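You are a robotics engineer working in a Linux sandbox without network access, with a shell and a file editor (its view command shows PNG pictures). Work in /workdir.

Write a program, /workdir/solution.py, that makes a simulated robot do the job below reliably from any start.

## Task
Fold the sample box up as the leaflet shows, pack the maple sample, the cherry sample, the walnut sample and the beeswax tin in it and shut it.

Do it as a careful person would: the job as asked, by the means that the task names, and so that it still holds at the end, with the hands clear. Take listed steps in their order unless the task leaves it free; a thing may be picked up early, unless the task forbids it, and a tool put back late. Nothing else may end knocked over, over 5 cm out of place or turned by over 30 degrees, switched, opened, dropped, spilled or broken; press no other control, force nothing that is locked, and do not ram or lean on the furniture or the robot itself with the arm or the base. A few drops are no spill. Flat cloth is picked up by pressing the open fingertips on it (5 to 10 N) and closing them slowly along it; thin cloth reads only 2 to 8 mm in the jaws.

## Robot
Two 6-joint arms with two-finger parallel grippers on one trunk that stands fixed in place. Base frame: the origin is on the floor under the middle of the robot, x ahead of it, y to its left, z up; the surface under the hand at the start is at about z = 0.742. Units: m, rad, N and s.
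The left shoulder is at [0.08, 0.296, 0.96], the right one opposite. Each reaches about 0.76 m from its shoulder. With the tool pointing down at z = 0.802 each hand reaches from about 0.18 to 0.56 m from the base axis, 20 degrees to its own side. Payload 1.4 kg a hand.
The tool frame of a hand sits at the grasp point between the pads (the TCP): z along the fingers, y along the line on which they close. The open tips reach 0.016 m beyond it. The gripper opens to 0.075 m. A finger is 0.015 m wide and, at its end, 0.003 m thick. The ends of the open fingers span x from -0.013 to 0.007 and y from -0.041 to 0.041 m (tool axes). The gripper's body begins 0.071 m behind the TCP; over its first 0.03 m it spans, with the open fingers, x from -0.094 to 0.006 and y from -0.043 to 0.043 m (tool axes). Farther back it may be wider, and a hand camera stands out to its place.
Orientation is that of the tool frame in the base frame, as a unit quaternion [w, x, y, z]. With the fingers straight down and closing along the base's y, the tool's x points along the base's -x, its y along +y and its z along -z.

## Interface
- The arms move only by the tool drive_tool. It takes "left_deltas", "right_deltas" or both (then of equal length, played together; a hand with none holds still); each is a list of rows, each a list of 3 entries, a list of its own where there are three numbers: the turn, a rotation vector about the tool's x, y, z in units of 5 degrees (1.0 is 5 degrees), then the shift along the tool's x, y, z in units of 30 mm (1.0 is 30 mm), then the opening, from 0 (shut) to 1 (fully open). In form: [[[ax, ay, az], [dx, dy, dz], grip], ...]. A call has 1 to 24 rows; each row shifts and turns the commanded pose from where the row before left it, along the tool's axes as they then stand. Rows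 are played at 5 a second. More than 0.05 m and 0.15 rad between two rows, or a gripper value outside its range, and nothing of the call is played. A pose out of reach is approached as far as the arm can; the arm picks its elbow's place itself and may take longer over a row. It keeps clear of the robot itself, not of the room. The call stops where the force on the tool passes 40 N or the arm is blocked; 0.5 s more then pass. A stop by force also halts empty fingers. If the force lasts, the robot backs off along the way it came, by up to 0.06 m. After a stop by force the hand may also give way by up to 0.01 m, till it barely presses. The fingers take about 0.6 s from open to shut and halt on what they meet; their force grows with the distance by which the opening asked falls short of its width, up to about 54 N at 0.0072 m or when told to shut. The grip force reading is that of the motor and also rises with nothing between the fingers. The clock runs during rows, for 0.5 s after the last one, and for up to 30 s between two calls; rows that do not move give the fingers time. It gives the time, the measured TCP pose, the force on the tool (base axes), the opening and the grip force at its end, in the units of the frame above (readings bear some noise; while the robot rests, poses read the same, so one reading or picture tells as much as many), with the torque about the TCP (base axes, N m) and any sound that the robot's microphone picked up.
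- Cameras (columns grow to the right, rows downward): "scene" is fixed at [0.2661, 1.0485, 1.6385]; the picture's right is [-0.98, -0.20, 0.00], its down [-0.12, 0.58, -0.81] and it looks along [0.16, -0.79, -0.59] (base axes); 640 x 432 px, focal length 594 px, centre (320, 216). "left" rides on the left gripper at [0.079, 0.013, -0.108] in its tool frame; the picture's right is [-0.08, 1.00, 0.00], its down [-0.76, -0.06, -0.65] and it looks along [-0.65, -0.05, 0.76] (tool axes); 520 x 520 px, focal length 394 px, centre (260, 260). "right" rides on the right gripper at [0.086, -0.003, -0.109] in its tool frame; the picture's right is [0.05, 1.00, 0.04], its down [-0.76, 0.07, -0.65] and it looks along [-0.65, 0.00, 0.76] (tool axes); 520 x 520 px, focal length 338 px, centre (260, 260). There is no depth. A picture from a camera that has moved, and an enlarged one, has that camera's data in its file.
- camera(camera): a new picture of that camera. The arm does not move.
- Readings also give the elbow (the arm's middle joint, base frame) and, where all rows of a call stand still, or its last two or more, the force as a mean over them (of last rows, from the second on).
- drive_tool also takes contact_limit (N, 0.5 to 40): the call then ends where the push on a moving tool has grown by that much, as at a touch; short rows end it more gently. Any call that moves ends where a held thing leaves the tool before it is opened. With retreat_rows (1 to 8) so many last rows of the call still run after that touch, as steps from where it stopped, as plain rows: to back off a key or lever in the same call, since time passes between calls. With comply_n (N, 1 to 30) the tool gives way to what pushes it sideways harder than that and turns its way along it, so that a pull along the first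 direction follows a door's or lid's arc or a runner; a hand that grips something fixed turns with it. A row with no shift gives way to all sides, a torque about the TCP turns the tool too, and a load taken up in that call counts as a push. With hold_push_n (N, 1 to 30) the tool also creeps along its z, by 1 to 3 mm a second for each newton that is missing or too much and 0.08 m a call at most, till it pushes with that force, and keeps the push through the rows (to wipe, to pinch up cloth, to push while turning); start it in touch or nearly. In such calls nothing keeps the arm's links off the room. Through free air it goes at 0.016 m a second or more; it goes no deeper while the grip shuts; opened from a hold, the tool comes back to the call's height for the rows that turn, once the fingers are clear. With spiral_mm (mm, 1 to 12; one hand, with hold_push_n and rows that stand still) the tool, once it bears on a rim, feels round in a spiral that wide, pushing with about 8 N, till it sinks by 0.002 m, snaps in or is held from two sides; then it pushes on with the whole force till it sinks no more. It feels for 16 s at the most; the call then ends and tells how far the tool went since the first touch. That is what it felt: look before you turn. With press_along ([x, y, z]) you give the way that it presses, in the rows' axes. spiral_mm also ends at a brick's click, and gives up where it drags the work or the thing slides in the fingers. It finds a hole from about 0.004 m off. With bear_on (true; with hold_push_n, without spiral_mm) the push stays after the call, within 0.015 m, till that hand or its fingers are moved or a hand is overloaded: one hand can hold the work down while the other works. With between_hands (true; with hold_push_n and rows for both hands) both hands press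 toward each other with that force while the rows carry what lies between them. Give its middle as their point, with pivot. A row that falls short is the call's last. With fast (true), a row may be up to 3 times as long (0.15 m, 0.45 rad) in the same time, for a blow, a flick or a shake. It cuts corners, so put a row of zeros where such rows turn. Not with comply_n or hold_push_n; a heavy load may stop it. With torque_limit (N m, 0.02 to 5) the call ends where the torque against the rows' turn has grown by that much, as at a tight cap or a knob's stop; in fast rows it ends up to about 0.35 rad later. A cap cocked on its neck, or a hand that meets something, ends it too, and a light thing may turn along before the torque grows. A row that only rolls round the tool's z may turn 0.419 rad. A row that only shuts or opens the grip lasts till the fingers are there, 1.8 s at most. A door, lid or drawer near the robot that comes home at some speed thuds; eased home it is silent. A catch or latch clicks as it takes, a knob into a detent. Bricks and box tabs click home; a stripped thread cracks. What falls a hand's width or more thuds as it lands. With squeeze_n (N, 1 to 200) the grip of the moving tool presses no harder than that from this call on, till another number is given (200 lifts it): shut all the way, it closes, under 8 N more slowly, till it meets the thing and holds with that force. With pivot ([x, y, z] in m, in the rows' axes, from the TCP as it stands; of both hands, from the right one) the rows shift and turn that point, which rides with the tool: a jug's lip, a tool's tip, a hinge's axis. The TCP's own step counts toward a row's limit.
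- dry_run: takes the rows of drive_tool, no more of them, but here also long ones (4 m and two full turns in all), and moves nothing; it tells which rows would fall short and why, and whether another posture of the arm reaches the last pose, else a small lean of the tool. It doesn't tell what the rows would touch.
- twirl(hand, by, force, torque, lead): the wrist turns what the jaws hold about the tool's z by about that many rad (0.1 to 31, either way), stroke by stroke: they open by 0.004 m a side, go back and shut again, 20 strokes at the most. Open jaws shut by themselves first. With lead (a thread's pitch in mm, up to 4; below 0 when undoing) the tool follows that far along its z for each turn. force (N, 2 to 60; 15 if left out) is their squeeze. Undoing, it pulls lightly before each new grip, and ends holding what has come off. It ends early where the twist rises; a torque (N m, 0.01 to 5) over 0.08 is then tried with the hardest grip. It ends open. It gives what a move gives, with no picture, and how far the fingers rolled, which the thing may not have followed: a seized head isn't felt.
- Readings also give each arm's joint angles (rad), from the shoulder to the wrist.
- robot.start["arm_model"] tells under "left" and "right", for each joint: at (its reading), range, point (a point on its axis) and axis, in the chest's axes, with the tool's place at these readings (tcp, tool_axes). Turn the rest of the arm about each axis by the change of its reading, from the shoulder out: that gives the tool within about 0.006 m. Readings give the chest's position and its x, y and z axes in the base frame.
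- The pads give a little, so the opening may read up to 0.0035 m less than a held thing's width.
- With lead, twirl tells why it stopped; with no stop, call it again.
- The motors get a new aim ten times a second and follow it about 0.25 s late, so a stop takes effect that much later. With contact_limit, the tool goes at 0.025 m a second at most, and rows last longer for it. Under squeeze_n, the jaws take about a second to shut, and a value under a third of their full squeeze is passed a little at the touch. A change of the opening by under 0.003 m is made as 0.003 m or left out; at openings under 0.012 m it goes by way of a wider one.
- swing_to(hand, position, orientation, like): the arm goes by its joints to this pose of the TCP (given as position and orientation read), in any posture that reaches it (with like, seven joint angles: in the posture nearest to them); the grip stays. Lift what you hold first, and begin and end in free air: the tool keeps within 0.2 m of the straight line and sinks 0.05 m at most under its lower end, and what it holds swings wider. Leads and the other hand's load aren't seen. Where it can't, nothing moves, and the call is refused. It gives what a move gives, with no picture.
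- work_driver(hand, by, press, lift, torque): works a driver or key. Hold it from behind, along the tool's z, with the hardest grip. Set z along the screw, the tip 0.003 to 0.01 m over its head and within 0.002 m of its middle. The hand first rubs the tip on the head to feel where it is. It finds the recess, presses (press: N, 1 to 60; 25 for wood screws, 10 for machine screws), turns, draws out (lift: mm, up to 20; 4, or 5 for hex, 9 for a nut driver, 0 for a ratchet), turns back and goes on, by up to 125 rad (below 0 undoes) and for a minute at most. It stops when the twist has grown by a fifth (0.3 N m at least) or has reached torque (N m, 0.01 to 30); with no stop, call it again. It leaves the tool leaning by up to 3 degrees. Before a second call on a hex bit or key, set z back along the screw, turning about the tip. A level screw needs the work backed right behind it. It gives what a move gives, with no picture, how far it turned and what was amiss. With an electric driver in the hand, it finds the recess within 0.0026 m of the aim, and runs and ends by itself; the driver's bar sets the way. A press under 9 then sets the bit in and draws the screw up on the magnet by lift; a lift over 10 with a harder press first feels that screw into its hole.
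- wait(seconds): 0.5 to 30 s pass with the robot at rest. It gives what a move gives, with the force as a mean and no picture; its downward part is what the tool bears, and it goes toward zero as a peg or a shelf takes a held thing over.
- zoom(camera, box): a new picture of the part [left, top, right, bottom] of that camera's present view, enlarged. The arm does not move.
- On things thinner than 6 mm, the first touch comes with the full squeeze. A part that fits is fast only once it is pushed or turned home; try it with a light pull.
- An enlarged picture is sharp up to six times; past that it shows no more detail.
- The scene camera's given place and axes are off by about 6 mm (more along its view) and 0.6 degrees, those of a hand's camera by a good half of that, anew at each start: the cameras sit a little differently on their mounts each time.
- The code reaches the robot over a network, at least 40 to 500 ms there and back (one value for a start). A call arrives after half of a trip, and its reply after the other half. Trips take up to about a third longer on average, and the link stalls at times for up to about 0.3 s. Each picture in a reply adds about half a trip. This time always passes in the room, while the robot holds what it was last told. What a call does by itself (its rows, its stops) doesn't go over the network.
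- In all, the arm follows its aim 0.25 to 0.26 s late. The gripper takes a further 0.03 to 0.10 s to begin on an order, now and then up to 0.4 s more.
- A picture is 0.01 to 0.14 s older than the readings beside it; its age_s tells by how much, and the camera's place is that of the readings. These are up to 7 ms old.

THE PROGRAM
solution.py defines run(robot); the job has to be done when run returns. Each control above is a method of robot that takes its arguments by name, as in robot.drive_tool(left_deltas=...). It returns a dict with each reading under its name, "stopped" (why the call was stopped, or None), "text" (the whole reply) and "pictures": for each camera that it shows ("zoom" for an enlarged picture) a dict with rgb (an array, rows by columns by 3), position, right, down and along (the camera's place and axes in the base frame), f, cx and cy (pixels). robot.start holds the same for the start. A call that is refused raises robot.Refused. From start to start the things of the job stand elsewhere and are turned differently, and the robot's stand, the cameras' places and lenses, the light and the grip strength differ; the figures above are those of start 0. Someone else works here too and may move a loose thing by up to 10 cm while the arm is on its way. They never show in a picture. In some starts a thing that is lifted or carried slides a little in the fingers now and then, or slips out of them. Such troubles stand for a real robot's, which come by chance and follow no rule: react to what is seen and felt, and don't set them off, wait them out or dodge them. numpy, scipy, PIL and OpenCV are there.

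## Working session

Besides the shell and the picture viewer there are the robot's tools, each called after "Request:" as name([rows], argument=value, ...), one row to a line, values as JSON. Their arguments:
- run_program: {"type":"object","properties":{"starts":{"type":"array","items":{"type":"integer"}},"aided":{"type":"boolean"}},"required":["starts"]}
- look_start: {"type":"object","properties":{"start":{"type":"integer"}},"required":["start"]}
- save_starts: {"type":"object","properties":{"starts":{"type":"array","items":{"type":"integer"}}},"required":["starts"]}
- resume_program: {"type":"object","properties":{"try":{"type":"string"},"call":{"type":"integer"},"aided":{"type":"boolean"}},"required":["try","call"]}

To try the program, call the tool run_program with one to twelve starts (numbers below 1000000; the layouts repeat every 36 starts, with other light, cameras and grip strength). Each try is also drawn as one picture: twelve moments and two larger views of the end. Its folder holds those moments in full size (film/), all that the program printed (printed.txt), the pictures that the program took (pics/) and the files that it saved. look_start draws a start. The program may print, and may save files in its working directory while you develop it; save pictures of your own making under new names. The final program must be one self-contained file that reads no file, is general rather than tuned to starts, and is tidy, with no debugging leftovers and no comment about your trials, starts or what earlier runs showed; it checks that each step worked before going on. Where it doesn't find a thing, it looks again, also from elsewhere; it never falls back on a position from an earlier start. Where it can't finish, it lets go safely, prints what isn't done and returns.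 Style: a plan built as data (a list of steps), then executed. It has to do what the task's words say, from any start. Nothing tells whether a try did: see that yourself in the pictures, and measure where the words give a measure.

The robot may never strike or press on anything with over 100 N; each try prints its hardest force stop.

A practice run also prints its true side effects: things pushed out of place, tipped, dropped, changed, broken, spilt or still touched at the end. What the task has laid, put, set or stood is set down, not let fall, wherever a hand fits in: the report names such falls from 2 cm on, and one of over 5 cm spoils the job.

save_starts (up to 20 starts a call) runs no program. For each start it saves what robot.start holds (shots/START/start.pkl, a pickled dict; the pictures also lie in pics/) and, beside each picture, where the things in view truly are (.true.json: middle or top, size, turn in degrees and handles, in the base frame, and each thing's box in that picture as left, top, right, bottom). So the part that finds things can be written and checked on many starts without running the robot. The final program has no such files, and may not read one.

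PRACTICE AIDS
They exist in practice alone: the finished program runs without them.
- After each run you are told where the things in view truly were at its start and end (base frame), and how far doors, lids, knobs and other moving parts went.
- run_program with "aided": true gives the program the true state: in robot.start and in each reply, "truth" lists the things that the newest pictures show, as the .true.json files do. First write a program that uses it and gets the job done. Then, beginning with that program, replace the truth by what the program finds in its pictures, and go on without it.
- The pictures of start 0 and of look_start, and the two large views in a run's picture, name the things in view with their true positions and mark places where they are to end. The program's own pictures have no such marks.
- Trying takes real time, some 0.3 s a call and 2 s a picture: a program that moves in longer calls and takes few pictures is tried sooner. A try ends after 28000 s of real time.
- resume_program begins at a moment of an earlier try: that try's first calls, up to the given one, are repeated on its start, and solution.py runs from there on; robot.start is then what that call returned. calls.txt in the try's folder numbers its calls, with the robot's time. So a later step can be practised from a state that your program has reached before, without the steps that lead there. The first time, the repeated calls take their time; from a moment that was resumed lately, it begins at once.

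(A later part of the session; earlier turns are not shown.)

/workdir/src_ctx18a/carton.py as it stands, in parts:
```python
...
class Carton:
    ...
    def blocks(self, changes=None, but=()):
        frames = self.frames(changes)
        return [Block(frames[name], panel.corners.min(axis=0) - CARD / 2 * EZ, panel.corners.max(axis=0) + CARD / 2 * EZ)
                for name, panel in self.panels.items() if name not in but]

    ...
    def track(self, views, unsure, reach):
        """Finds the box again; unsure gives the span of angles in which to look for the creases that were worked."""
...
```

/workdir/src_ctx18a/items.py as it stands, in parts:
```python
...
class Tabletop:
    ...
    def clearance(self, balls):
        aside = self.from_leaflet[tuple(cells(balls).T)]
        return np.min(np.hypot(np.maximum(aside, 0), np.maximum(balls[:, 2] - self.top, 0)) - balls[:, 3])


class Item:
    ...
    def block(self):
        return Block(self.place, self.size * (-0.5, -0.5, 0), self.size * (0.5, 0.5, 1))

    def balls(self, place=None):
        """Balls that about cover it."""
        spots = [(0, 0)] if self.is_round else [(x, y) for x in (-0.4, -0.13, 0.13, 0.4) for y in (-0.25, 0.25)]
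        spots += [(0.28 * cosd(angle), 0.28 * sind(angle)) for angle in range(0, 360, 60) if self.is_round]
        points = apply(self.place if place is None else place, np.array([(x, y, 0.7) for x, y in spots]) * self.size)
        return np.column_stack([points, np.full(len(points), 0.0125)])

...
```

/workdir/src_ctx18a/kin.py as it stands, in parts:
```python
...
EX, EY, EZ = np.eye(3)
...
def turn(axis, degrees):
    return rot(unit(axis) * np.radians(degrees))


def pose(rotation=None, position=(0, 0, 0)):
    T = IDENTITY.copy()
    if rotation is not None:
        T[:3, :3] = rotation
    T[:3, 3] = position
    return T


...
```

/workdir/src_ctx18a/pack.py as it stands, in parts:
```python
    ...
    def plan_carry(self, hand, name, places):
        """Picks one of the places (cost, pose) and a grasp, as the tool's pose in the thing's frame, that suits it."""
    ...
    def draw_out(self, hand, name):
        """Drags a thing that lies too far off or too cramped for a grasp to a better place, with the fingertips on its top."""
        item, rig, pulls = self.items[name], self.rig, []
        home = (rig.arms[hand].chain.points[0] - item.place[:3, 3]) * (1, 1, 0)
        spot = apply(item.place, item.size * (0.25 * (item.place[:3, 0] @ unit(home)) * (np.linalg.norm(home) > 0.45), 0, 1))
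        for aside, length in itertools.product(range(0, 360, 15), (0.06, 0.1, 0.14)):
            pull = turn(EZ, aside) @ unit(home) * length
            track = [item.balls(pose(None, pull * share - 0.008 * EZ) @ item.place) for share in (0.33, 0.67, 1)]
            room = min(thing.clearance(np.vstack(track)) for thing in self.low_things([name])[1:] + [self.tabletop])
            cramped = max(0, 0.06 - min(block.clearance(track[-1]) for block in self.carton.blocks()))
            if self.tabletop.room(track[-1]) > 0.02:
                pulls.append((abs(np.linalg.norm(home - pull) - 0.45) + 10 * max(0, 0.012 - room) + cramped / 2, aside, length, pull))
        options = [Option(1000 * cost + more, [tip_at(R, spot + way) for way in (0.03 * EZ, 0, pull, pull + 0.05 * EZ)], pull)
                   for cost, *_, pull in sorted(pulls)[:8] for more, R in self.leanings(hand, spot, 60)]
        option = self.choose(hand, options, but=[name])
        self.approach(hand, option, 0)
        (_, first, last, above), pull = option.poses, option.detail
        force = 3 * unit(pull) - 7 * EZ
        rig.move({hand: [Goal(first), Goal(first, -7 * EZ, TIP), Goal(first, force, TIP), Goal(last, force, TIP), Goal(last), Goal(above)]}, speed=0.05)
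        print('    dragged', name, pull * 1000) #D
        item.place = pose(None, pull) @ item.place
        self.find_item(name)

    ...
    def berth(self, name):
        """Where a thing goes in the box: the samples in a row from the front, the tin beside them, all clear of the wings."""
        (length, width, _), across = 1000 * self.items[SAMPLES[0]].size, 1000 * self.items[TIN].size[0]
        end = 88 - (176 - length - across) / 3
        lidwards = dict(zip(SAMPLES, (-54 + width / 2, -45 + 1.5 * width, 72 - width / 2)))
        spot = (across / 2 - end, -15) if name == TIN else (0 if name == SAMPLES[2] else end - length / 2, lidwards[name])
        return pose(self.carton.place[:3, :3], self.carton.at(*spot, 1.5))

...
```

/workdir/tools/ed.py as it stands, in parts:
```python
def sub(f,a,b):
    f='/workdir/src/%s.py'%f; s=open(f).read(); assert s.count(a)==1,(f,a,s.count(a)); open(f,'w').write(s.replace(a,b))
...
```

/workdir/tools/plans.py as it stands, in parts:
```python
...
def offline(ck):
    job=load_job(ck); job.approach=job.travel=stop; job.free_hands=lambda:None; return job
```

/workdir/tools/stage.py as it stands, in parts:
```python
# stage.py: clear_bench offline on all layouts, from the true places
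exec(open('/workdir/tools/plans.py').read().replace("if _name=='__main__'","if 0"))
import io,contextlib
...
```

```bash
cd /workdir && cat src/space.py src/plan.py; cat tools/plans.py; cat exp/full.py
```

```text
# ---------------------------------------------------------------- free space

def hand_balls(gap, camera):
    """Balls (x, y, z, radius in the tool frame) that cover a hand and its camera."""
    half = gap / 2
    finger = [(-0.001, 0.0015, 0.012, 0.005), (-0.004, 0.002, 0.002, 0.009), (-0.008, 0.004, -0.014, 0.014),
              (-0.019, 0.004, -0.017, 0.012), (-0.008, 0.008, -0.034, 0.015), (-0.034, 0.008, -0.038, 0.016),
              (-0.008, 0.013, -0.062, 0.019), (-0.033, 0.013, -0.060, 0.018), (-0.058, 0.013, -0.063, 0.018),
              (-0.082, 0.013, -0.070, 0.018)]
    balls = [(x, side * (half + y), z, r) for x, y, z, r in finger for side in (1, -1)]
    balls += [(x, y, -0.085, 0.026) for x in (-0.013, -0.044, -0.075) for y in (-0.026, 0.026)]
    balls += [(-0.044, 0, -0.115, 0.036), (-0.044, 0, -0.15, 0.036), (-0.044, 0, -0.185, 0.04), (-0.085, 0, -0.11, 0.02)]
    rod = vec(-0.02, 0, -0.125)
    balls += [(*(rod + (camera - rod) * share), 0.011) for share in (0.2, 0.4, 0.6, 0.8)]
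    return np.array(balls + [(*(camera + vec(0.008, 0, -0.01)), 0.021)])


def arm_balls(arm, q, gap):
    """Balls (base frame) that cover an arm from the shoulder to the fingertips."""
    T, points, axes = arm.frames(q)
    hand = np.vstack([hand_balls(gap, arm.mount[:3, 3]), arm.held])
    hand[:, :3] = apply(T, hand[:, :3])
    forearm = points[2] + rot(-axes[2] * 1.33) @ unit(points[3] - points[2]) * 0.06
    links = [(*(a + (b - a) * share), radius) for a, b, count, radius in
             ((points[1], points[2], 6, 0.046), (forearm, points[3], 7, 0.041), (points[3], points[4], 3, 0.042))
             for share in np.linspace(0, 1, count)]
    return np.vstack([hand, links[1:]])


class Block:
    """An obstacle: a cuboid given by its pose and its extent in that frame."""

    def __init__(self, place, low, high):
        self.into = inverse(place)
        self.middle, self.half = (vec(*high) + low) / 2, (vec(*high) - low) / 2

    def clearance(self, balls):
        beyond = np.abs(apply(self.into, balls[:, :3]) - self.middle) - self.half
        return (np.sqrt((np.maximum(beyond, 0) ** 2).sum(axis=1)) + np.minimum(beyond.max(axis=1), 0) - balls[:, 3]).min()


class Balls:
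    """An arm as an obstacle for the other one. The robot wants more room round the links, the thickest balls, than round the hands."""

    def __init__(self, balls):
        self.balls = balls

    def clearance(self, balls):
        radii, own = (some[:, 3] + 0.017 * (some[:, 3] > 0.04) for some in (balls, self.balls))
        return np.min(cdist(balls[:, :3], self.balls[:, :3]) - radii[:, None] - own)


def floor(level):
    """The obstacle that fills everything ahead of the robot up to a level."""
    return Block(np.eye(4), (0.1, -2, 0), (2, 2, level))


TRUNK = [Block(np.eye(4), (-0.2, -0.41, 0.798), (0.16, 0.41, 0.86)),
         Block(np.eye(4), (-0.12, -0.06, 0.0), (0.03, 0.06, 1.6))]


def find_way(arm, goal, gap, obstacles, wish=0.025):
    """Motor angles to pass through from the arm's aim to a goal, clear of the obstacles; None if there's no way."""
    def room(q):
        balls = arm_balls(arm, q, gap)
        return min(obstacle.clearance(balls) for obstacle in obstacles)

    start = arm.aim
    ends = [(q, min(wish, room(q) - 0.002)) for q in (start, goal)]

    def free(q):
        return room(q) > min([wish] + [least + 0.04 * np.abs(q - end).max() for end, least in ends])

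    def straight(a, b):
        shares = np.linspace(0, 1, 2 + int(np.abs(b - a) @ vec(1, 1, 1, 0.6, 0.5, 0.35) / 0.05))[1:]
        return all(free(a + (b - a) * share) for share in random.permutation(shares))

    random = np.random.default_rng(0)
    if straight(start, goal):
        return [goal]
    trees = [[(start, None)], [(goal, None)]]
    for attempt in range(1500):
        tree, other = trees[attempt % 2], trees[1 - attempt % 2]
        spread = min(1.0, 0.2 + attempt / 150) * vec(0.5, 0.6, 0.6, 0.7, 0.6, 0.7)
        aim = start + (goal - start) * random.uniform() + random.normal(size=6) * spread - vec(0, 0.2, 0, 0, 0, 0)
        near = min(tree, key=lambda node: np.abs(node[0] - aim).sum())
        q = near[0] + (aim - near[0]) * random.choice([0.25, 0.5, 1.0])
        q = np.clip(q, arm.chain.low + SAFE_FROM_LOW, arm.chain.high - SAFE_FROM_HIGH)
        if not straight(near[0], q):
            continue
        tree.append((q, near))
        for link in (other[0], min(other, key=lambda node: np.abs(node[0] - q).sum())):
            if straight(q, link[0]):
                halves = []
                for node in (tree[-1], link)[::1 - 2 * (attempt % 2)]:
                    halves.append([])
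                    while node:
                        halves[-1].append(node[0])
                        node = node[1]
                stops, way = halves[0][::-1] + halves[1], []
                while len(stops) > 1:
                    stops = stops[next(k for k in range(len(stops) - 1, 0, -1) if k == 1 or straight(stops[0], stops[k])):]
                    way.append(stops[0])
                return way
    return None


SAFE_FROM_LOW = vec(0.1, 0.3, 0.35, 0.1, 0.3, 0.05)
SAFE_FROM_HIGH = vec(0.1, 0.1, 0.3, 0.06, 0.3, 0.05)


# ---------------------------------------------------------------- the plan

def spots(nearers, lidwards, best, per_cm=2.5):
    """Places on the box (cost, mm nearer, mm lidward), dearer with their distance from the best one."""
    return [(per_cm * np.hypot(u - best[0], v - best[1]) / 10, u, v) for u in nearers for v in lidwards]


def walls(names, alongs, best):
    """Places at which to clasp these walls, in mm along them."""
    across = {"near side": 96.5, "far side": -96.5, "front wall": -78, "flap": 285.5}
    return {name: [(abs(along - best) / 10, *((across[name], along) if name in SIDES else (along, across[name])))
                   for along in alongs] for name in names}


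SIDES = ("near side", "far side")
LAGS = (0, 0.3, 0.6, 0.9)
FRONT_WALL = walls(["front wall"], (-30, 0, 30), 0)
ON_BASE = spots((-35, 0, 35), (15, 40, 60), (0, 0))
ON_LID = spots((-35, 0, 35), (155, 175, 200), (0, 210))
ALONG_MIDDLE = spots((0,), (50, 110, 160, 210), (0, 50), 0.4)
ALONG_SIDE = spots((0,), (-68, -45, -20), (0, 0), 1.5)
ALONG_WING = spots((0,), (235, 252), (0, 225), 1.5)
ALONG_FLAP = spots((-40, 0, 40), (300,), (0, 300), 1.5)

NEAR_SIDE = walls(["near side"], (-62, -40, -20), 0)
TO_FRONT, TO_BACK = (Job.haul, "front", NEAR_SIDE), (Job.haul, "back", FRONT_WALL)
ABOUT_FRONT, ABOUT_BACK = (*TO_FRONT, 0.022), (*TO_BACK, 0.022)

# Each step: what it does, then its moves, each a method with its arguments. A move whose work is done already is passed over.
PLAN = [
    ("find the blank and the things to pack", (Job.look_around,)),
    ("set the things to pack aside", (Job.clear_bench,)),
    ("bring the blank within reach", (Job.slide, "first")),
    ("measure the arms against the blank", (Job.recalibrate,)),
    ("fold up the near side",
     (Job.slide, "first"),
     (Job.prise, "near side", spots((0,), (45, 64), (0, 50), 1), spots((0,), (-61, -50), (0, -50), 1)),
     (Job.fold, "front", "near side", ALONG_SIDE, ON_BASE, 157, 78)),
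    ("fold up the far side",
     TO_FRONT,
     (Job.lever, "front", "far side", spots((-120, -128), (30, 50, 68), (-110, 30), 3), NEAR_SIDE, 46, LAGS),
     (Job.fold, "front", "far side", ALONG_SIDE, ON_BASE, 166, 84),
     (Job.fold, "front", "near side", ALONG_SIDE, ON_BASE, 160, 84)),
    ("start the front ears' creases",
     ABOUT_FRONT,
     (Job.twist, "far front ear", ALONG_MIDDLE),
     (Job.twist, "near front ear", ALONG_MIDDLE)),
    ("start the wall top's crease",
     ABOUT_FRONT,
     (Job.lever, "lid", "wall top", spots((-30, 0, 30), (-129,), (0, -129), 1), walls(SIDES, (0, 20, 40, 62), 20), 45, LAGS)),
    ("turn in the front ears",
     ABOUT_FRONT,
     (Job.nip, "front", "far front ear", ALONG_MIDDLE),
     (Job.nip, "front", "near front ear", ALONG_MIDDLE)),
    ("roll the front wall over the ears and lock it", ABOUT_FRONT, (Job.roll_front, ON_BASE)),
    ("turn in the back ears",
     TO_BACK,
     (Job.nip, "lid", "far back ear", walls(["near side", "front wall"], (-45, -20), 0)),
     (Job.nip, "lid", "near back ear", walls(["far side", "front wall"], (-45, -20), 0))),
    ("start the flap's crease",
     ABOUT_BACK,
     (Job.lever, "front", "flap", spots((-40, 0, 40), (304, 312), (0, 300), 1), walls(SIDES, (-30, 0, 30, 55), 30), 42, LAGS)),
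    ("start the near wing's crease",
     (Job.haul, "wing", FRONT_WALL),
     (Job.lever, "front", "near wing", spots((114, 122), (200, 225, 250), (105, 215), 2),
      walls(["far side", "front wall"], (-30, 0, 30), 0), 46)),
    ("start the far wing's crease",
     ABOUT_BACK,
     (Job.lever, "front", "far wing", spots((-114, -122), (200, 225, 250), (-105, 215), 2),
      walls(["near side", "front wall"], (0, 30, 60), 20), 43)),
    ("fold up the back wall", TO_BACK, (Job.raise_back, FRONT_WALL)),
    ("fold in the wings and the flap",
     ABOUT_BACK,
     (Job.lay_back, FRONT_WALL),
     (Job.fold, "lid", "near wing", ALONG_WING, ON_LID, 177, 88, 96),
     (Job.fold, "lid", "far wing", ALONG_WING, ON_LID, 177, 88, 96),
     (Job.fold, "lid", "flap", ALONG_FLAP, ON_LID, 88, 37)),
    ("lift the lid off the table", TO_BACK, (Job.hoist, "back wall", ON_BASE, walls(["flap"], (-30, 0, 30), 0), 46)),
    ("pack the maple sample", ABOUT_BACK, (Job.pack, "maple sample")),
    ("pack the cherry sample", ABOUT_BACK, (Job.pack, "cherry sample"), (Job.close_ranks,)),
    ("pack the walnut sample", ABOUT_BACK, (Job.pack, "walnut sample")),
    ("pack the beeswax tin", ABOUT_BACK, (Job.pack, "beeswax tin")),
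    ("shut the lid", ABOUT_BACK, (Job.tuck_flap,), (Job.press_lid,)),
]


def run(robot):
    job = Job(robot)
    for number, (words, *moves) in enumerate(PLAN):
        if not job.carry_out(words, moves):
            print("Not done: " + "; ".join(step[0] for step in PLAN[number:]) + ".")
            break
    else:
        print("The box is folded, packed and shut.")
    job.carry_out("take the hands away", [(Job.back_off,)])
exec(open('/workdir/tools/lib.py').read()); exec('def tell'+open('/workdir/src/dev.py').read().split('def tell')[1].split('\ndef ')[0])
class Stop(Exception): pass
def stop(*a,**k): raise Stop
STATES=[{'near side':88,'near front ear':-20,'near back ear':-20},{'far side':90,'far front ear':-37,'far back ear':-37},{'far front ear':82},{'near front ear':82},dict.fromkeys((*ROLLED,'far front ear','near front ear','near side'),90),{'far back ear':82},{'near back ear':82},{'near wing':97},{'far wing':97},{'flap':72}]
def staged(k,front,x=0.4,yaw=0):
    job=load_job('076/s3'); job.items={}
    for a in job.rig.arms.values(): a.errors=ERROR_USUAL.copy(); a.adrift=False
    job.carton.place=job.workplace(front); job.carton.place[0,3]=x; job.carton.place=job.carton.place@pose(turn(EZ,yaw))
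    for s in STATES[:k]: job.carton.angles.update(s)
    job.approach=job.travel=stop; return job
def attempt(job,action,*args):
    t=time.time()
    try: action(job,*args)
    except Stop: pass
    except Failure as e: print('   FAIL',e)
    return time.time()-t
if _name=='__main__' and len(sys.argv)>1:
  for k in eval(sys.argv[1]):
    words,action,*args=PLAN[k+4]
    for front in eval(sys.argv[2]):
        print(words,front); t=attempt(staged(k,*np.atleast_1d(front)),action,*args)
        if t>8: print('   %.0f s'%t)
def offline(ck):
    job=load_job(ck); job.approach=job.travel=stop; job.free_hands=lambda:None; return job
def main(spy):
    job=spy.job=Job(spy); steps(job,0)
```

```bash
cd /workdir && cat > /tmp/t.py <<'EOF'
exec(open('/workdir/tools/plans.py').read().replace("if _name=='__main__'","if 0"))
j=offline('127_start68/t17.1'); j.approach=j.find_item=j.rig.move=lambda *a,**k:0; n='maple sample'
print(j.carton.place[:3,3], j.carton.angles, j.carton.near)
for k,it in j.items.items(): print(k, it.place[:2,3], np.degrees(np.arctan2(it.place[1,0],it.place[0,0])))
for k in range(4):
    try:
        j.plan_carry('left',n,[(0,j.berth(n)@pose(turn(EZ,a))) for a in (0,180)]); print('OK'); break
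    except Failure as e:
        print('fail',e)
    j.draw_out('left',n)
    it=j.items[n]; print(it.place[:2,3], min(b.clearance(it.balls(it.place)) for b in j.carton.blocks()))
EOF
timeout 500 python3 /tmp/t.py
```

```text
[0.4  0.01 0.74] {'base': np.float64(-5.009131853189858e-07), 'front wall': np.float64(89.49959834333987), 'wall top': np.float64(83.00000415552702), 'inner wall': np.float64(96.50000183199752), 'back wall': np.float64(11.984917314827207), 'lid': np.float64(4.234058705552666), 'flap': np.float64(42.00378738614642), 'near side': np.float64(90.49965235496138), 'near front ear': np.float64(90.00000008799047), 'near back ear': np.float64(88.47978769680915), 'near wing': np.float64(91.98840007992331), 'far side': np.float64(90.5002021695314), 'far front ear': np.float64(90.0), 'far back ear': np.float64(88.64216710499394), 'far wing': np.float64(91.56779959438296)} -1
maple sample [0.25 0.3 ] -4.870141258611998
cherry sample [0.33 0.5 ] 0.0
walnut sample [0.45 0.43] 180.0
beeswax tin [ 0.3  -0.32] -90.0
fail the left hand has no room
   left cost 132 room 1.00 at (147 287 17) lean 0 z (-0 0) q (-12 -1 149 33 90 77) q3>114  
    dragged maple sample [122.95  66.95   0.  ]
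[0.38 0.36] 0.05999840106768109
fail the left hand has no room
   left cost 11 room 1.00 at (23 353 17) lean 0 z (-0 0) q (-19 23 118 40 91 83) q3>73  
    dragged maple sample [139.68  -9.4    0.  ]
[0.51 0.35] 0.05666904746341349
   left cost 26 room 0.67 at (-116 343 4) lean 0 z (-0 0) q (-7 51 67 63 90 -11) q3>53  
OK
```

```bash
cd /workdir && cat > /tmp/e.py <<'EOF'
exec(open('/workdir/tools/ed.py').read())
sub('pack',"""            cramped = max(0, 0.06 - min(block.clearance(track[-1]) for block in self.carton.blocks()))
""","""            palm = np.array([[*(item.place[:3, 3] + pull + 0.09 * EZ), 0.08]])
            cramped = max(0, -min(block.clearance(palm) for block in self.carton.blocks()))
""")
sub('pack',"10 * max(0, 0.012 - room) + cramped / 2,","10 * max(0, 0.012 - room) + 3 * cramped,")
EOF
python3 /tmp/e.py; sed -n 78,90p src/see.py; timeout 500 python3 /tmp/t.py
```

```text
    def rays(self, pixels):
        flat = (np.asarray(pixels, float) - self.centre) / self.f
        return np.concatenate([flat, np.ones_like(flat[..., :1])], -1) @ self.place[:3, :3].T

    def on_level(self, pixels, height):
        rays = self.rays(pixels)
        return self.place[:3, 3] + rays * (height - self.place[2, 3]) / rays[..., 2:]


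def gripper_solids(gap):
    """Corner points (tool frame) of convex solids that cover a gripper."""
    def slab(z, x_from, x_to, y_from, y_to):
[0.4  0.01 0.74] {'base': np.float64(-5.009131853189858e-07), 'front wall': np.float64(89.49959834333987), 'wall top': np.float64(83.00000415552702), 'inner wall': np.float64(96.50000183199752), 'back wall': np.float64(11.984917314827207), 'lid': np.float64(4.234058705552666), 'flap': np.float64(42.00378738614642), 'near side': np.float64(90.49965235496138), 'near front ear': np.float64(90.00000008799047), 'near back ear': np.float64(88.47978769680915), 'near wing': np.float64(91.98840007992331), 'far side': np.float64(90.5002021695314), 'far front ear': np.float64(90.0), 'far back ear': np.float64(88.64216710499394), 'far wing': np.float64(91.56779959438296)} -1
maple sample [0.25 0.3 ] -4.870141258611998
cherry sample [0.33 0.5 ] 0.0
walnut sample [0.45 0.43] 180.0
beeswax tin [ 0.3  -0.32] -90.0
fail the left hand has no room
   left cost 164 room 1.00 at (147 287 17) lean 0 z (-0 0) q (-12 -1 149 33 90 77) q3>120  
    dragged maple sample [ 73.01 119.46   0.  ]
[0.33 0.41] 0.10485406338256344
   left cost 17 room 0.67 at (73 406 4) lean 0 z (-0 0) q (-23 17 123 42 91 -27) q3>60  
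OK
```

```bash
cd /workdir && cat tools/stage.py; cat final
```

```text
# stage.py: clear_bench offline on all layouts, from the true places
exec(open('/workdir/tools/plans.py').read().replace("if _name=='__main__'","if 0"))
import io,contextlib
E=pickle.load(open('/workdir/tools/edges.pkl','rb'))
for s in eval(sys.argv[1]):
    T=truth_of(s); job=load_job('125_start56/m0.0'); sl,x0=E[s]
    if 'sample box' not in T: print(s,'no box'); continue
    b=T['sample box']; job.carton=Carton(pose(turn(EZ,b['yaw']),(*b['centre'][:2],job.carton.place[2,3])))
    for n in list(job.items):
        if n in T: job.items[n].place=pose(turn(EZ,T[n]['yaw']),(*T[n]['centre'][:2],job.table))
        else: del job.items[n]
    x,y=GROUND[...,0],GROUND[...,1]; top=max([i.place[1,3] for i in job.items.values()]+[.45])+.13
    job.tabletop.from_rim=np.maximum(np.minimum(x-x0-sl*y,np.minimum(top-y,y+1.3-top)),0); job.tabletop.from_leaflet=np.hypot(np.maximum(x0+.45-x,0),np.maximum(abs(y-top+.65)-.2,0))
    log=[]
    def take(name,places):
        for _ in range(5):
            h=job.hand_for(name)
            try:
                ps,g,pl=job.plan_carry(h,name,places); log.append(name[:2]); job.carried=name; return h,pl
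            except Failure:
                p=job.items[name].place; job.draw_out(h,name); B=job.items[name].balls()-(0,0,.008,0)
                log.append('DRAG %s %.0f it%.0f bl%.0f'%(name[:2],1000*np.linalg.norm((p-job.items[name].place)[:2,3]),1000*min([o.block().clearance(B) for n,o in job.items.items() if n!=name]+[1]),1000*min(k.clearance(B) for k in job.carton.blocks())))
        raise Failure('x')
    def put(h,pl): job.items[job.carried].place=pl; job.carried=None
    job.take=take; job.put=put; job.approach=job.travel=job.set_gap=job.find_item=job.rig.move=lambda *a,**k:0; t0=time.time()
    with contextlib.redirect_stdout(io.StringIO()):
        try: job.clear_bench()
        except Failure as e: log.append('FAIL %s'%e)
    print(s,len(job.items),'%.0fs'%(time.time()-t0),*log,sep=' | ',flush=True)
#!/usr/bin/env python3
# builds the clean program: ./final [path]
import sys,ast,re
src=''.join(open('/workdir/src/'+f).read() for f in open('/workdir/src/ORDER').read().split())
s='\n'.join(l for l in src.split('\n') if not l.rstrip().endswith('#D')).lstrip('\n')
s=re.sub(r'\n{4,}','\n\n\n',s); tree=ast.parse(s)
open(sys.argv[1] if len(sys.argv)>1 else '/workdir/solution.py','w').write(s)
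names=[n.name for n in ast.walk(tree) if isinstance(n,(ast.FunctionDef,ast.ClassDef))]+[t.id for n in tree.body if isinstance(n,ast.Assign) for x in n.targets for t in ast.walk(x) if isinstance(t,ast.Name)]+[(a.asname or a.name) for n in tree.body if isinstance(n,(ast.Import,ast.ImportFrom)) for a in n.names]
print(s.count('\n'),'lines; longest',max(map(len,s.split('\n'))),'unused',[n for n in set(names) if len(re.findall(r'\b%s\b'%n,s))<2])
import builtins,symtable
def walk(t):
    for y in t.get_symbols():
        if y.is_global() and y.is_referenced() and y.get_name() not in names and not hasattr(builtins,y.get_name()): print('UNDEFINED',y.get_name(),'in',t.get_name())
    for c in t.get_children(): walk(c)
def frees(t): return {y.get_name() for y in t.get_symbols() if y.is_free()}|{n for c in t.get_children() for n in frees(c)}
walk(symtable.symtable(s,'s','exec'))
```

```bash
cd /workdir && grep -n "on_level" src/*.py tools/*.py | grep -v "job0\|dev0" | head; sed -i '82,85d' src/see.py && sed -n 76,86p src/see.py && ./final /tmp/final.py && ./mk full && df -h /workdir | tail -1
```

```text
src/see.py:83:    def on_level(self, pixels, height):
            cv2.fillConvexPoly(self.hidden, hull, 1)
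            cv2.polylines(self.hidden, [hull], True, 1, 2 * margin)

    def rays(self, pixels):
        flat = (np.asarray(pixels, float) - self.centre) / self.f
        return np.concatenate([flat, np.ones_like(flat[..., :1])], -1) @ self.place[:3, :3].T


def gripper_solids(gap):
    """Corner points (tool frame) of convex solids that cover a gripper."""
    def slab(z, x_from, x_to, y_from, y_to):
2783 lines; longest 166 unused ['__lt__']
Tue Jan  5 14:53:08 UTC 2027
/dev/vda        252G   25G   57G  31% /
```

Request:
run_program(starts=[63,68,60,61], aided=true)

```text
start 63: the program ran to its end; ended at 1442 s after 763 calls; force stops 0; side effects: none; picture: runs/128_start63/film.png
truly, at the start (base frame, m): sample box middle [0.387, 0.259, 0.739], turned -176.0 degrees; maple sample middle [0.623, 0.387, 0.746], turned 94.0 degrees; sample box inside top [0.388, 0.257, 0.74], turned -176.0 degrees; cherry sample middle [0.602, 0.555, 0.746], turned 133.0 degrees; walnut sample middle [0.368, 0.584, 0.746], turned 52.0 degrees; beeswax tin middle [0.432, -0.102, 0.747], turned -141.0 degrees; sample box right lid wing middle [0.293, 0.038, 0.739], turned to 0.0 degrees (shut 90.0, open 0.0); sample box right back ear middle [0.274, 0.143, 0.739], turned to 0.0 degrees (shut 90.0, open 0.0); sample box lid middle [0.404, 0.05, 0.739], turned to 0.0 degrees (shut 90.0, open 0.0); sample box back wall middle [0.396, 0.152, 0.739], turned to -0.0 degrees (shut 90.0, open 0.0); sample box lid flap middle [0.411, -0.047, 0.739], turned to 0.0 degrees (shut 90.0, open 0.0); sample box right side middle [0.266, 0.249, 0.739], turned to 0.0 degrees (shut 90.0, open 0.0); sample box left lid wing middle [0.515, 0.056, 0.739], turned to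 0.0 degrees (shut 90.0, open 0.0); sample box inner wall middle [0.375, 0.423, 0.739], turned to -0.0 degrees (shut 90.0, open 0.0); sample box right front ear middle [0.257, 0.356, 0.739], turned to -0.0 degrees (shut 90.0, open 0.0); sample box left back ear middle [0.517, 0.162, 0.739], turned to 0.0 degrees (shut 90.0, open 0.0)
truly, at the end (base frame, m): sample box middle [0.391, -0.008, 0.739], turned -179.0 degrees; sample box wall top middle [0.389, 0.071, 0.791], turned to 80.1 degrees (shut 90.0, open 0.0); sample box front wall middle [0.389, 0.074, 0.765], turned to 89.5 degrees (shut 90.0, open 0.0); sample box inner wall middle [0.389, 0.067, 0.766], turned to 99.0 degrees (shut 90.0, open 0.0); sample box back wall middle [0.393, -0.09, 0.765], turned to 87.7 degrees (shut 90.0, open 0.0); sample box lid flap middle [0.389, 0.062, 0.762], turned to 85.0 degrees (shut 90.0, open 0.0); sample box right lid wing middle [0.3, -0.015, 0.767], turned to 91.0 degrees (shut 90.0, open 0.0); sample box right side middle [0.295, -0.01, 0.765], turned to 90.5 degrees (shut 90.0, open 0.0); sample box lid middle [0.391, -0.015, 0.787], turned to 94.8 degrees (shut 90.0, open 0.0)
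truly, parts that move: sample box right lid wing turns from 90 (shut) to 0 (open) degrees: 0 at the start, 0 to 172 on the way, 91 at the end; sample box right back ear turns from 90 (shut) to 0 (open) degrees: 0 at the start, -58.2 to 166 on the way, 89.5 at the end; sample box lid turns from 90 (shut) to 0 (open) degrees: 0 at the start, -4.4 to 94.8 on the way, 94.8 at the end; sample box back wall turns from 90 (shut) to 0 (open) degrees: -0 at the start, -11.4 to 90.5 on the way, 87.7 at the end; sample box lid flap turns from 90 (shut) to 0 (open) degrees: 0 at the start, 0 to 101.4 on the way, 85 at the end; sample box right side turns from 90 (shut) to 0 (open) degrees: 0 at the start, 0 to 154.9 on the way, 90.5 at the end; sample box left lid wing turns from 90 (shut) to 0 (open) degrees: 0 at the start, 0 to 172 on the way, 94.3 at the end; sample box inner wall turns from 90 (shut) to 0 (open) degrees: -0 at the start, -0 to 109.1 on the way, 99 at the end
9 lbe=89.5 lfe=89.6 lf=85 rbe=89.5 rlw=91 rs=90.5 wt=80.1 box [0.391, -0.008, 0.739] -179.0 tilt 0

start 68: the program ran to its end; ended at 1376 s after 718 calls; force stops 0; side effects: none; picture: runs/128_start68/film.png
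truly, at the start (base frame, m): sample box middle [0.388, -0.053, 0.745], turned 6.0 degrees; maple sample middle [0.513, 0.242, 0.752], turned 101.0 degrees; sample box inside top [0.387, -0.052, 0.747], turned 6.0 degrees; cherry sample middle [0.239, 0.339, 0.752], turned 90.0 degrees; walnut sample middle [0.359, 0.412, 0.752], turned 167.0 degrees; beeswax tin middle [0.584, -0.23, 0.754], turned -117.0 degrees; sample box lid flap middle [0.354, 0.252, 0.745], turned to 0.0 degrees (shut 90.0, open 0.0); sample box lid middle [0.364, 0.155, 0.745], turned to 0.0 degrees (shut 90.0, open 0.0); sample box left lid wing middle [0.253, 0.146, 0.745], turned to 0.0 degrees (shut 90.0, open 0.0); sample box right lid wing middle [0.475, 0.17, 0.745], turned to 0.0 degrees (shut 90.0, open 0.0); sample box back wall middle [0.376, 0.053, 0.745], turned to -0.0 degrees (shut 90.0, open 0.0); sample box inner wall middle [0.406, -0.217, 0.745], turned to -0.0 degrees (shut 90.0, open 0.0); sample box left back ear middle [0.254, 0.039, 0.745], turned to 0.0 degrees (shut 90.0, open 0.0); sample box left front ear middle [0.278, -0.174, 0.745], turned to -0.0 degrees (shut 90.0, open 0.0); sample box wall top middle [0.403, -0.189, 0.745], turned to -0.0 degrees (shut 90.0, open 0.0); sample box right back ear middle [0.497, 0.066, 0.745], turned to 0.0 degrees (shut 90.0, open 0.0)
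truly, at the end (base frame, m): sample box middle [0.394, -0.009, 0.745], turned 0.0 degrees; maple sample middle [0.363, -0.057, 0.755], turned 1.0 degrees; sample box inside top [0.394, -0.007, 0.747], turned 0.0 degrees; cherry sample middle [0.365, -0.014, 0.755], turned -179.0 degrees; walnut sample middle [0.392, 0.042, 0.755], turned -180.0 degrees; beeswax tin middle [0.444, -0.028, 0.757], turned 63.0 degrees; sample box left front ear middle [0.328, -0.088, 0.771], turned to 89.6 degrees (shut 90.0, open 0.0); sample box left back ear middle [0.326, 0.069, 0.771], turned to 89.5 degrees (shut 90.0, open 0.0); sample box wall top middle [0.395, -0.087, 0.796], turned to 84.9 degrees (shut 90.0, open 0.0); sample box front wall middle [0.395, -0.091, 0.771], turned to 89.5 degrees (shut 90.0, open 0.0); sample box inner wall middle [0.395, -0.084, 0.772], turned to 94.3 degrees (shut 90.0, open 0.0); sample box back wall middle [0.393, 0.074, 0.771], turned to 87.7 degrees (shut 90.0, open 0.0); sample box lid flap middle [0.395, -0.079, 0.768], turned to 84.9 degrees (shut 90.0, open 0.0); sample box left side middle [0.298, -0.01, 0.771], turned to 90.1 degrees (shut 90.0, open 0.0); sample box left lid wing middle [0.302, -0.005, 0.773], turned to 90.7 degrees (shut 90.0, open 0.0); sample box right back ear middle [0.461, 0.07, 0.77], turned to 89.5 degrees (shut 90.0, open 0.0)
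truly, parts that move: sample box lid flap turns from 90 (shut) to 0 (open) degrees: 0 at the start, 0 to 94.5 on the way, 84.9 at the end; sample box lid turns from 90 (shut) to 0 (open) degrees: 0 at the start, -3.2 to 94.8 on the way, 94.8 at the end; sample box left lid wing turns from 90 (shut) to 0 (open) degrees: 0 at the start, 0 to 172 on the way, 90.7 at the end; sample box right lid wing turns from 90 (shut) to 0 (open) degrees: 0 at the start, 0 to 172 on the way, 93.1 at the end; sample box back wall turns from 90 (shut) to 0 (open) degrees: -0 at the start, -9.8 to 90.5 on the way, 87.7 at the end; sample box inner wall turns from 90 (shut) to 0 (open) degrees: -0 at the start, -0 to 110.1 on the way, 94.3 at the end; sample box left back ear turns from 90 (shut) to 0 (open) degrees: 0 at the start, -47.9 to 169.5 on the way, 89.5 at the end; sample box left front ear turns from 90 (shut) to 0 (open) degrees: -0 at the start, -40.5 to 169.3 on the way, 89.6 at the end
 lbe=89.5 lfe=89.6 llw=90.7 ls=90.1 lf=84.9 rfe=89.6 wt=84.9 box [0.394, -0.009, 0.745] 0.0 tilt 0

start 60: the program ran to its end; ended at 1504 s after 751 calls; force stops 0; side effects: none; picture: runs/128_start60/film.png
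truly, at the start (base frame, m): sample box middle [0.335, 0.054, 0.741], turned -165.0 degrees; maple sample middle [0.348, 0.4, 0.749], turned -75.0 degrees; sample box inside top [0.336, 0.052, 0.743], turned -165.0 degrees; cherry sample middle [0.576, 0.198, 0.749], turned 0.0 degrees; walnut sample middle [0.496, 0.39, 0.749], turned 169.0 degrees; beeswax tin middle [0.428, -0.366, 0.749], turned -86.0 degrees; sample box right back ear middle [0.244, -0.08, 0.741], turned to 0.0 degrees (shut 90.0, open 0.0); sample box right side middle [0.217, 0.023, 0.741], turned to 0.0 degrees (shut 90.0, open 0.0); sample box back wall middle [0.362, -0.05, 0.741], turned to -0.0 degrees (shut 90.0, open 0.0); sample box right lid wing middle [0.281, -0.18, 0.741], turned to 0.0 degrees (shut 90.0, open 0.0); sample box lid middle [0.388, -0.149, 0.741], turned to 0.0 degrees (shut 90.0, open 0.0); sample box right front ear middle [0.19, 0.127, 0.741], turned to -0.0 degrees (shut 90.0, open 0.0); sample box front wall middle [0.308, 0.158, 0.741], turned to -0.0 degrees (shut 90.0, open 0.0); sample box inner wall middle [0.294, 0.213, 0.741], turned to -0.0 degrees (shut 90.0, open 0.0); sample box wall top middle [0.301, 0.185, 0.741], turned to -0.0 degrees (shut 90.0, open 0.0); sample box left back ear middle [0.48, -0.019, 0.741], turned to 0.0 degrees (shut 90.0, open 0.0)
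truly, at the end (base frame, m): sample box middle [0.392, 0.003, 0.741], turned -179.0 degrees; sample box right back ear middle [0.325, -0.076, 0.767], turned to 89.5 degrees (shut 90.0, open 0.0); sample box wall top middle [0.391, 0.082, 0.793], turned to 81.9 degrees (shut 90.0, open 0.0); sample box back wall middle [0.393, -0.079, 0.767], turned to 87.5 degrees (shut 90.0, open 0.0); sample box front wall middle [0.391, 0.085, 0.767], turned to 89.5 degrees (shut 90.0, open 0.0); sample box inner wall middle [0.391, 0.078, 0.768], turned to 97.2 degrees (shut 90.0, open 0.0); sample box lid flap middle [0.391, 0.074, 0.771], turned to 87.2 degrees (shut 90.0, open 0.0); sample box right lid wing middle [0.3, -0.001, 0.773], turned to 89.3 degrees (shut 90.0, open 0.0); sample box right side middle [0.296, 0.003, 0.767], turned to 90.5 degrees (shut 90.0, open 0.0); sample box lid middle [0.392, -0.004, 0.792], turned to 92.5 degrees (shut 90.0, open 0.0)
truly, parts that move: sample box right back ear turns from 90 (shut) to 0 (open) degrees: 0 at the start, -33.4 to 167.2 on the way, 89.5 at the end; sample box right side turns from 90 (shut) to 0 (open) degrees: 0 at the start, 0 to 148 on the way, 90.5 at the end; sample box back wall turns from 90 (shut) to 0 (open) degrees: -0 at the start, -9.4 to 90.5 on the way, 87.5 at the end; sample box right lid wing turns from 90 (shut) to 0 (open) degrees: 0 at the start, 0 to 172 on the way, 89.3 at the end; sample box lid turns from 90 (shut) to 0 (open) degrees: 0 at the start, -3.2 to 92.5 on the way, 92.5 at the end; sample box right front ear turns from 90 (shut) to 0 (open) degrees: -0 at the start, -26.6 to 166 on the way, 89.6 at the end; sample box front wall turns from 90 (shut) to 0 (open) degrees: -0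 at the start, -0.2 to 90.6 on the way, 89.5 at the end; sample box inner wall turns from 90 (shut) to 0 (open) degrees: -0 at the start, -0 to 107.1 on the way, 97.2 at the end
be=89.5 lf=87.2 rbe=89.5 rfe=89.6 rlw=89.3 rs=90.5 wt=81.9 box [0.392, 0.003, 0.741] -179.0 tilt 0

start 61: the program ran to its end; ended at 1485 s after 779 calls; force stops 0; side effects: none; picture: runs/128_start61/film.png
truly, at the start (base frame, m): sample box middle [0.422, 0.059, 0.75], turned 162.0 degrees; maple sample middle [0.408, 0.451, 0.758], turned -149.0 degrees; sample box inside top [0.422, 0.057, 0.752], turned 162.0 degrees; cherry sample middle [0.647, 0.241, 0.758], turned 13.0 degrees; walnut sample middle [0.574, 0.362, 0.758], turned -89.0 degrees; beeswax tin middle [0.413, -0.355, 0.758], turned 143.0 degrees; sample box right back ear middle [0.273, -0.005, 0.75], turned to 0.0 degrees (shut 90.0, open 0.0); sample box right lid wing middle [0.251, -0.109, 0.75], turned to 0.0 degrees (shut 90.0, open 0.0); sample box back wall middle [0.389, -0.043, 0.75], turned to -0.0 degrees (shut 90.0, open 0.0); sample box lid middle [0.358, -0.14, 0.75], turned to -0.0 degrees (shut 90.0, open 0.0); sample box right side middle [0.306, 0.096, 0.75], turned to -0.0 degrees (shut 90.0, open 0.0); sample box lid flap middle [0.329, -0.233, 0.75], turned to 0.0 degrees (shut 90.0, open 0.0); sample box left lid wing middle [0.464, -0.177, 0.75], turned to 0.0 degrees (shut 90.0, open 0.0); sample box left back ear middle [0.506, -0.08, 0.75], turned to 0.0 degrees (shut 90.0, open 0.0); sample box right front ear middle [0.339, 0.199, 0.75], turned to -0.0 degrees (shut 90.0, open 0.0); sample box front wall middle [0.455, 0.161, 0.75], turned to -0.0 degrees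 (shut 90.0, open 0.0)
truly, at the end (base frame, m): sample box middle [0.399, -0.004, 0.75], turned -180.0 degrees; sample box back wall middle [0.399, -0.087, 0.776], turned to 87.5 degrees (shut 90.0, open 0.0); sample box wall top middle [0.399, 0.075, 0.802], turned to 83.9 degrees (shut 90.0, open 0.0); sample box front wall middle [0.399, 0.078, 0.776], turned to 89.5 degrees (shut 90.0, open 0.0); sample box right lid wing middle [0.307, -0.008, 0.781], turned to 89.4 degrees (shut 90.0, open 0.0); sample box inner wall middle [0.399, 0.071, 0.777], turned to 95.7 degrees (shut 90.0, open 0.0); sample box lid flap middle [0.399, 0.066, 0.779], turned to 86.4 degrees (shut 90.0, open 0.0); sample box right side middle [0.303, -0.004, 0.776], turned to 90.4 degrees (shut 90.0, open 0.0); sample box lid middle [0.399, -0.011, 0.801], turned to 92.9 degrees (shut 90.0, open 0.0)
truly, parts that move: sample box right back ear turns from 90 (shut) to 0 (open) degrees: 0 at the start, -46.1 to 169.1 on the way, 89.5 at the end; sample box right lid wing turns from 90 (shut) to 0 (open) degrees: 0 at the start, 0 to 172 on the way, 89.4 at the end; sample box back wall turns from 90 (shut) to 0 (open) degrees: -0 at the start, -6.7 to 90.5 on the way, 87.5 at the end; sample box lid turns from 90 (shut) to 0 (open) degrees: -0 at the start, -2 to 92.9 on the way, 92.9 at the end; sample box right side turns from 90 (shut) to 0 (open) degrees: -0 at the start, -0 to 151.3 on the way, 90.4 at the end; sample box lid flap turns from 90 (shut) to 0 (open) degrees: 0 at the start, 0 to 97.4 on the way, 86.4 at the end; sample box left lid wing turns from 90 (shut) to 0 (open) degrees: 0 at the start, 0 to 172 on the way, 93.7 at the end; sample box left back ear turns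 from 90 (shut) to 0 (open) degrees: 0 at the start, -30.5 to 167.2 on the way, 89.5 at the end
fe=89.6 lid=92.9 lf=86.4 rbe=89.5 rlw=89.4 rs=90.4 wt=83.9 box [0.399, -0.004, 0.75] -180.0 tilt 0
```

```bash
cd /workdir && ./outs 'Trouble|TROUBLE|GAVE UP$|ALL DONE|Error'
```

```text
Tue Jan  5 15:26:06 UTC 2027
== /workdir/runs/128_start60
ALL DONE bw=87.5 fw=89.5 iw=97.2 lbe=89.5 lf=87.2 rbe=89.5 rfe=89.6 rlw=89.3 rs=90.5 wt=81.9 box [0.392, 0.003, 0.741] -179.0 tilt 0
== /workdir/runs/128_start61
Trouble at the step 'fold up the near side': the near side doesn't come off the table.
   TROUBLE at call 183 prise rs=11.2 box [0.495, 0.069, 0.75] -179.0 tilt 0
ALL DONE bw=87.5 fw=89.5 iw=95.7 lbe=89.5 lfe=89.6 lid=92.9 lf=86.4 rbe=89.5 rlw=89.4 rs=90.4 wt=83.9 box [0.399, -0.004, 0.75] -180.0 tilt 0
== /workdir/runs/128_start63
ALL DONE bw=87.7 fw=89.5 iw=99 lbe=89.5 lfe=89.6 lf=85 rbe=89.5 rlw=91 rs=90.5 wt=80.1 box [0.391, -0.008, 0.739] -179.0 tilt 0
== /workdir/runs/128_start68
ALL DONE bw=87.7 fw=89.5 iw=94.3 lbe=89.5 lfe=89.6 llw=90.7 ls=90.1 lf=84.9 rfe=89.6 wt=84.9 box [0.394, -0.009, 0.745] 0.0 tilt 0
```

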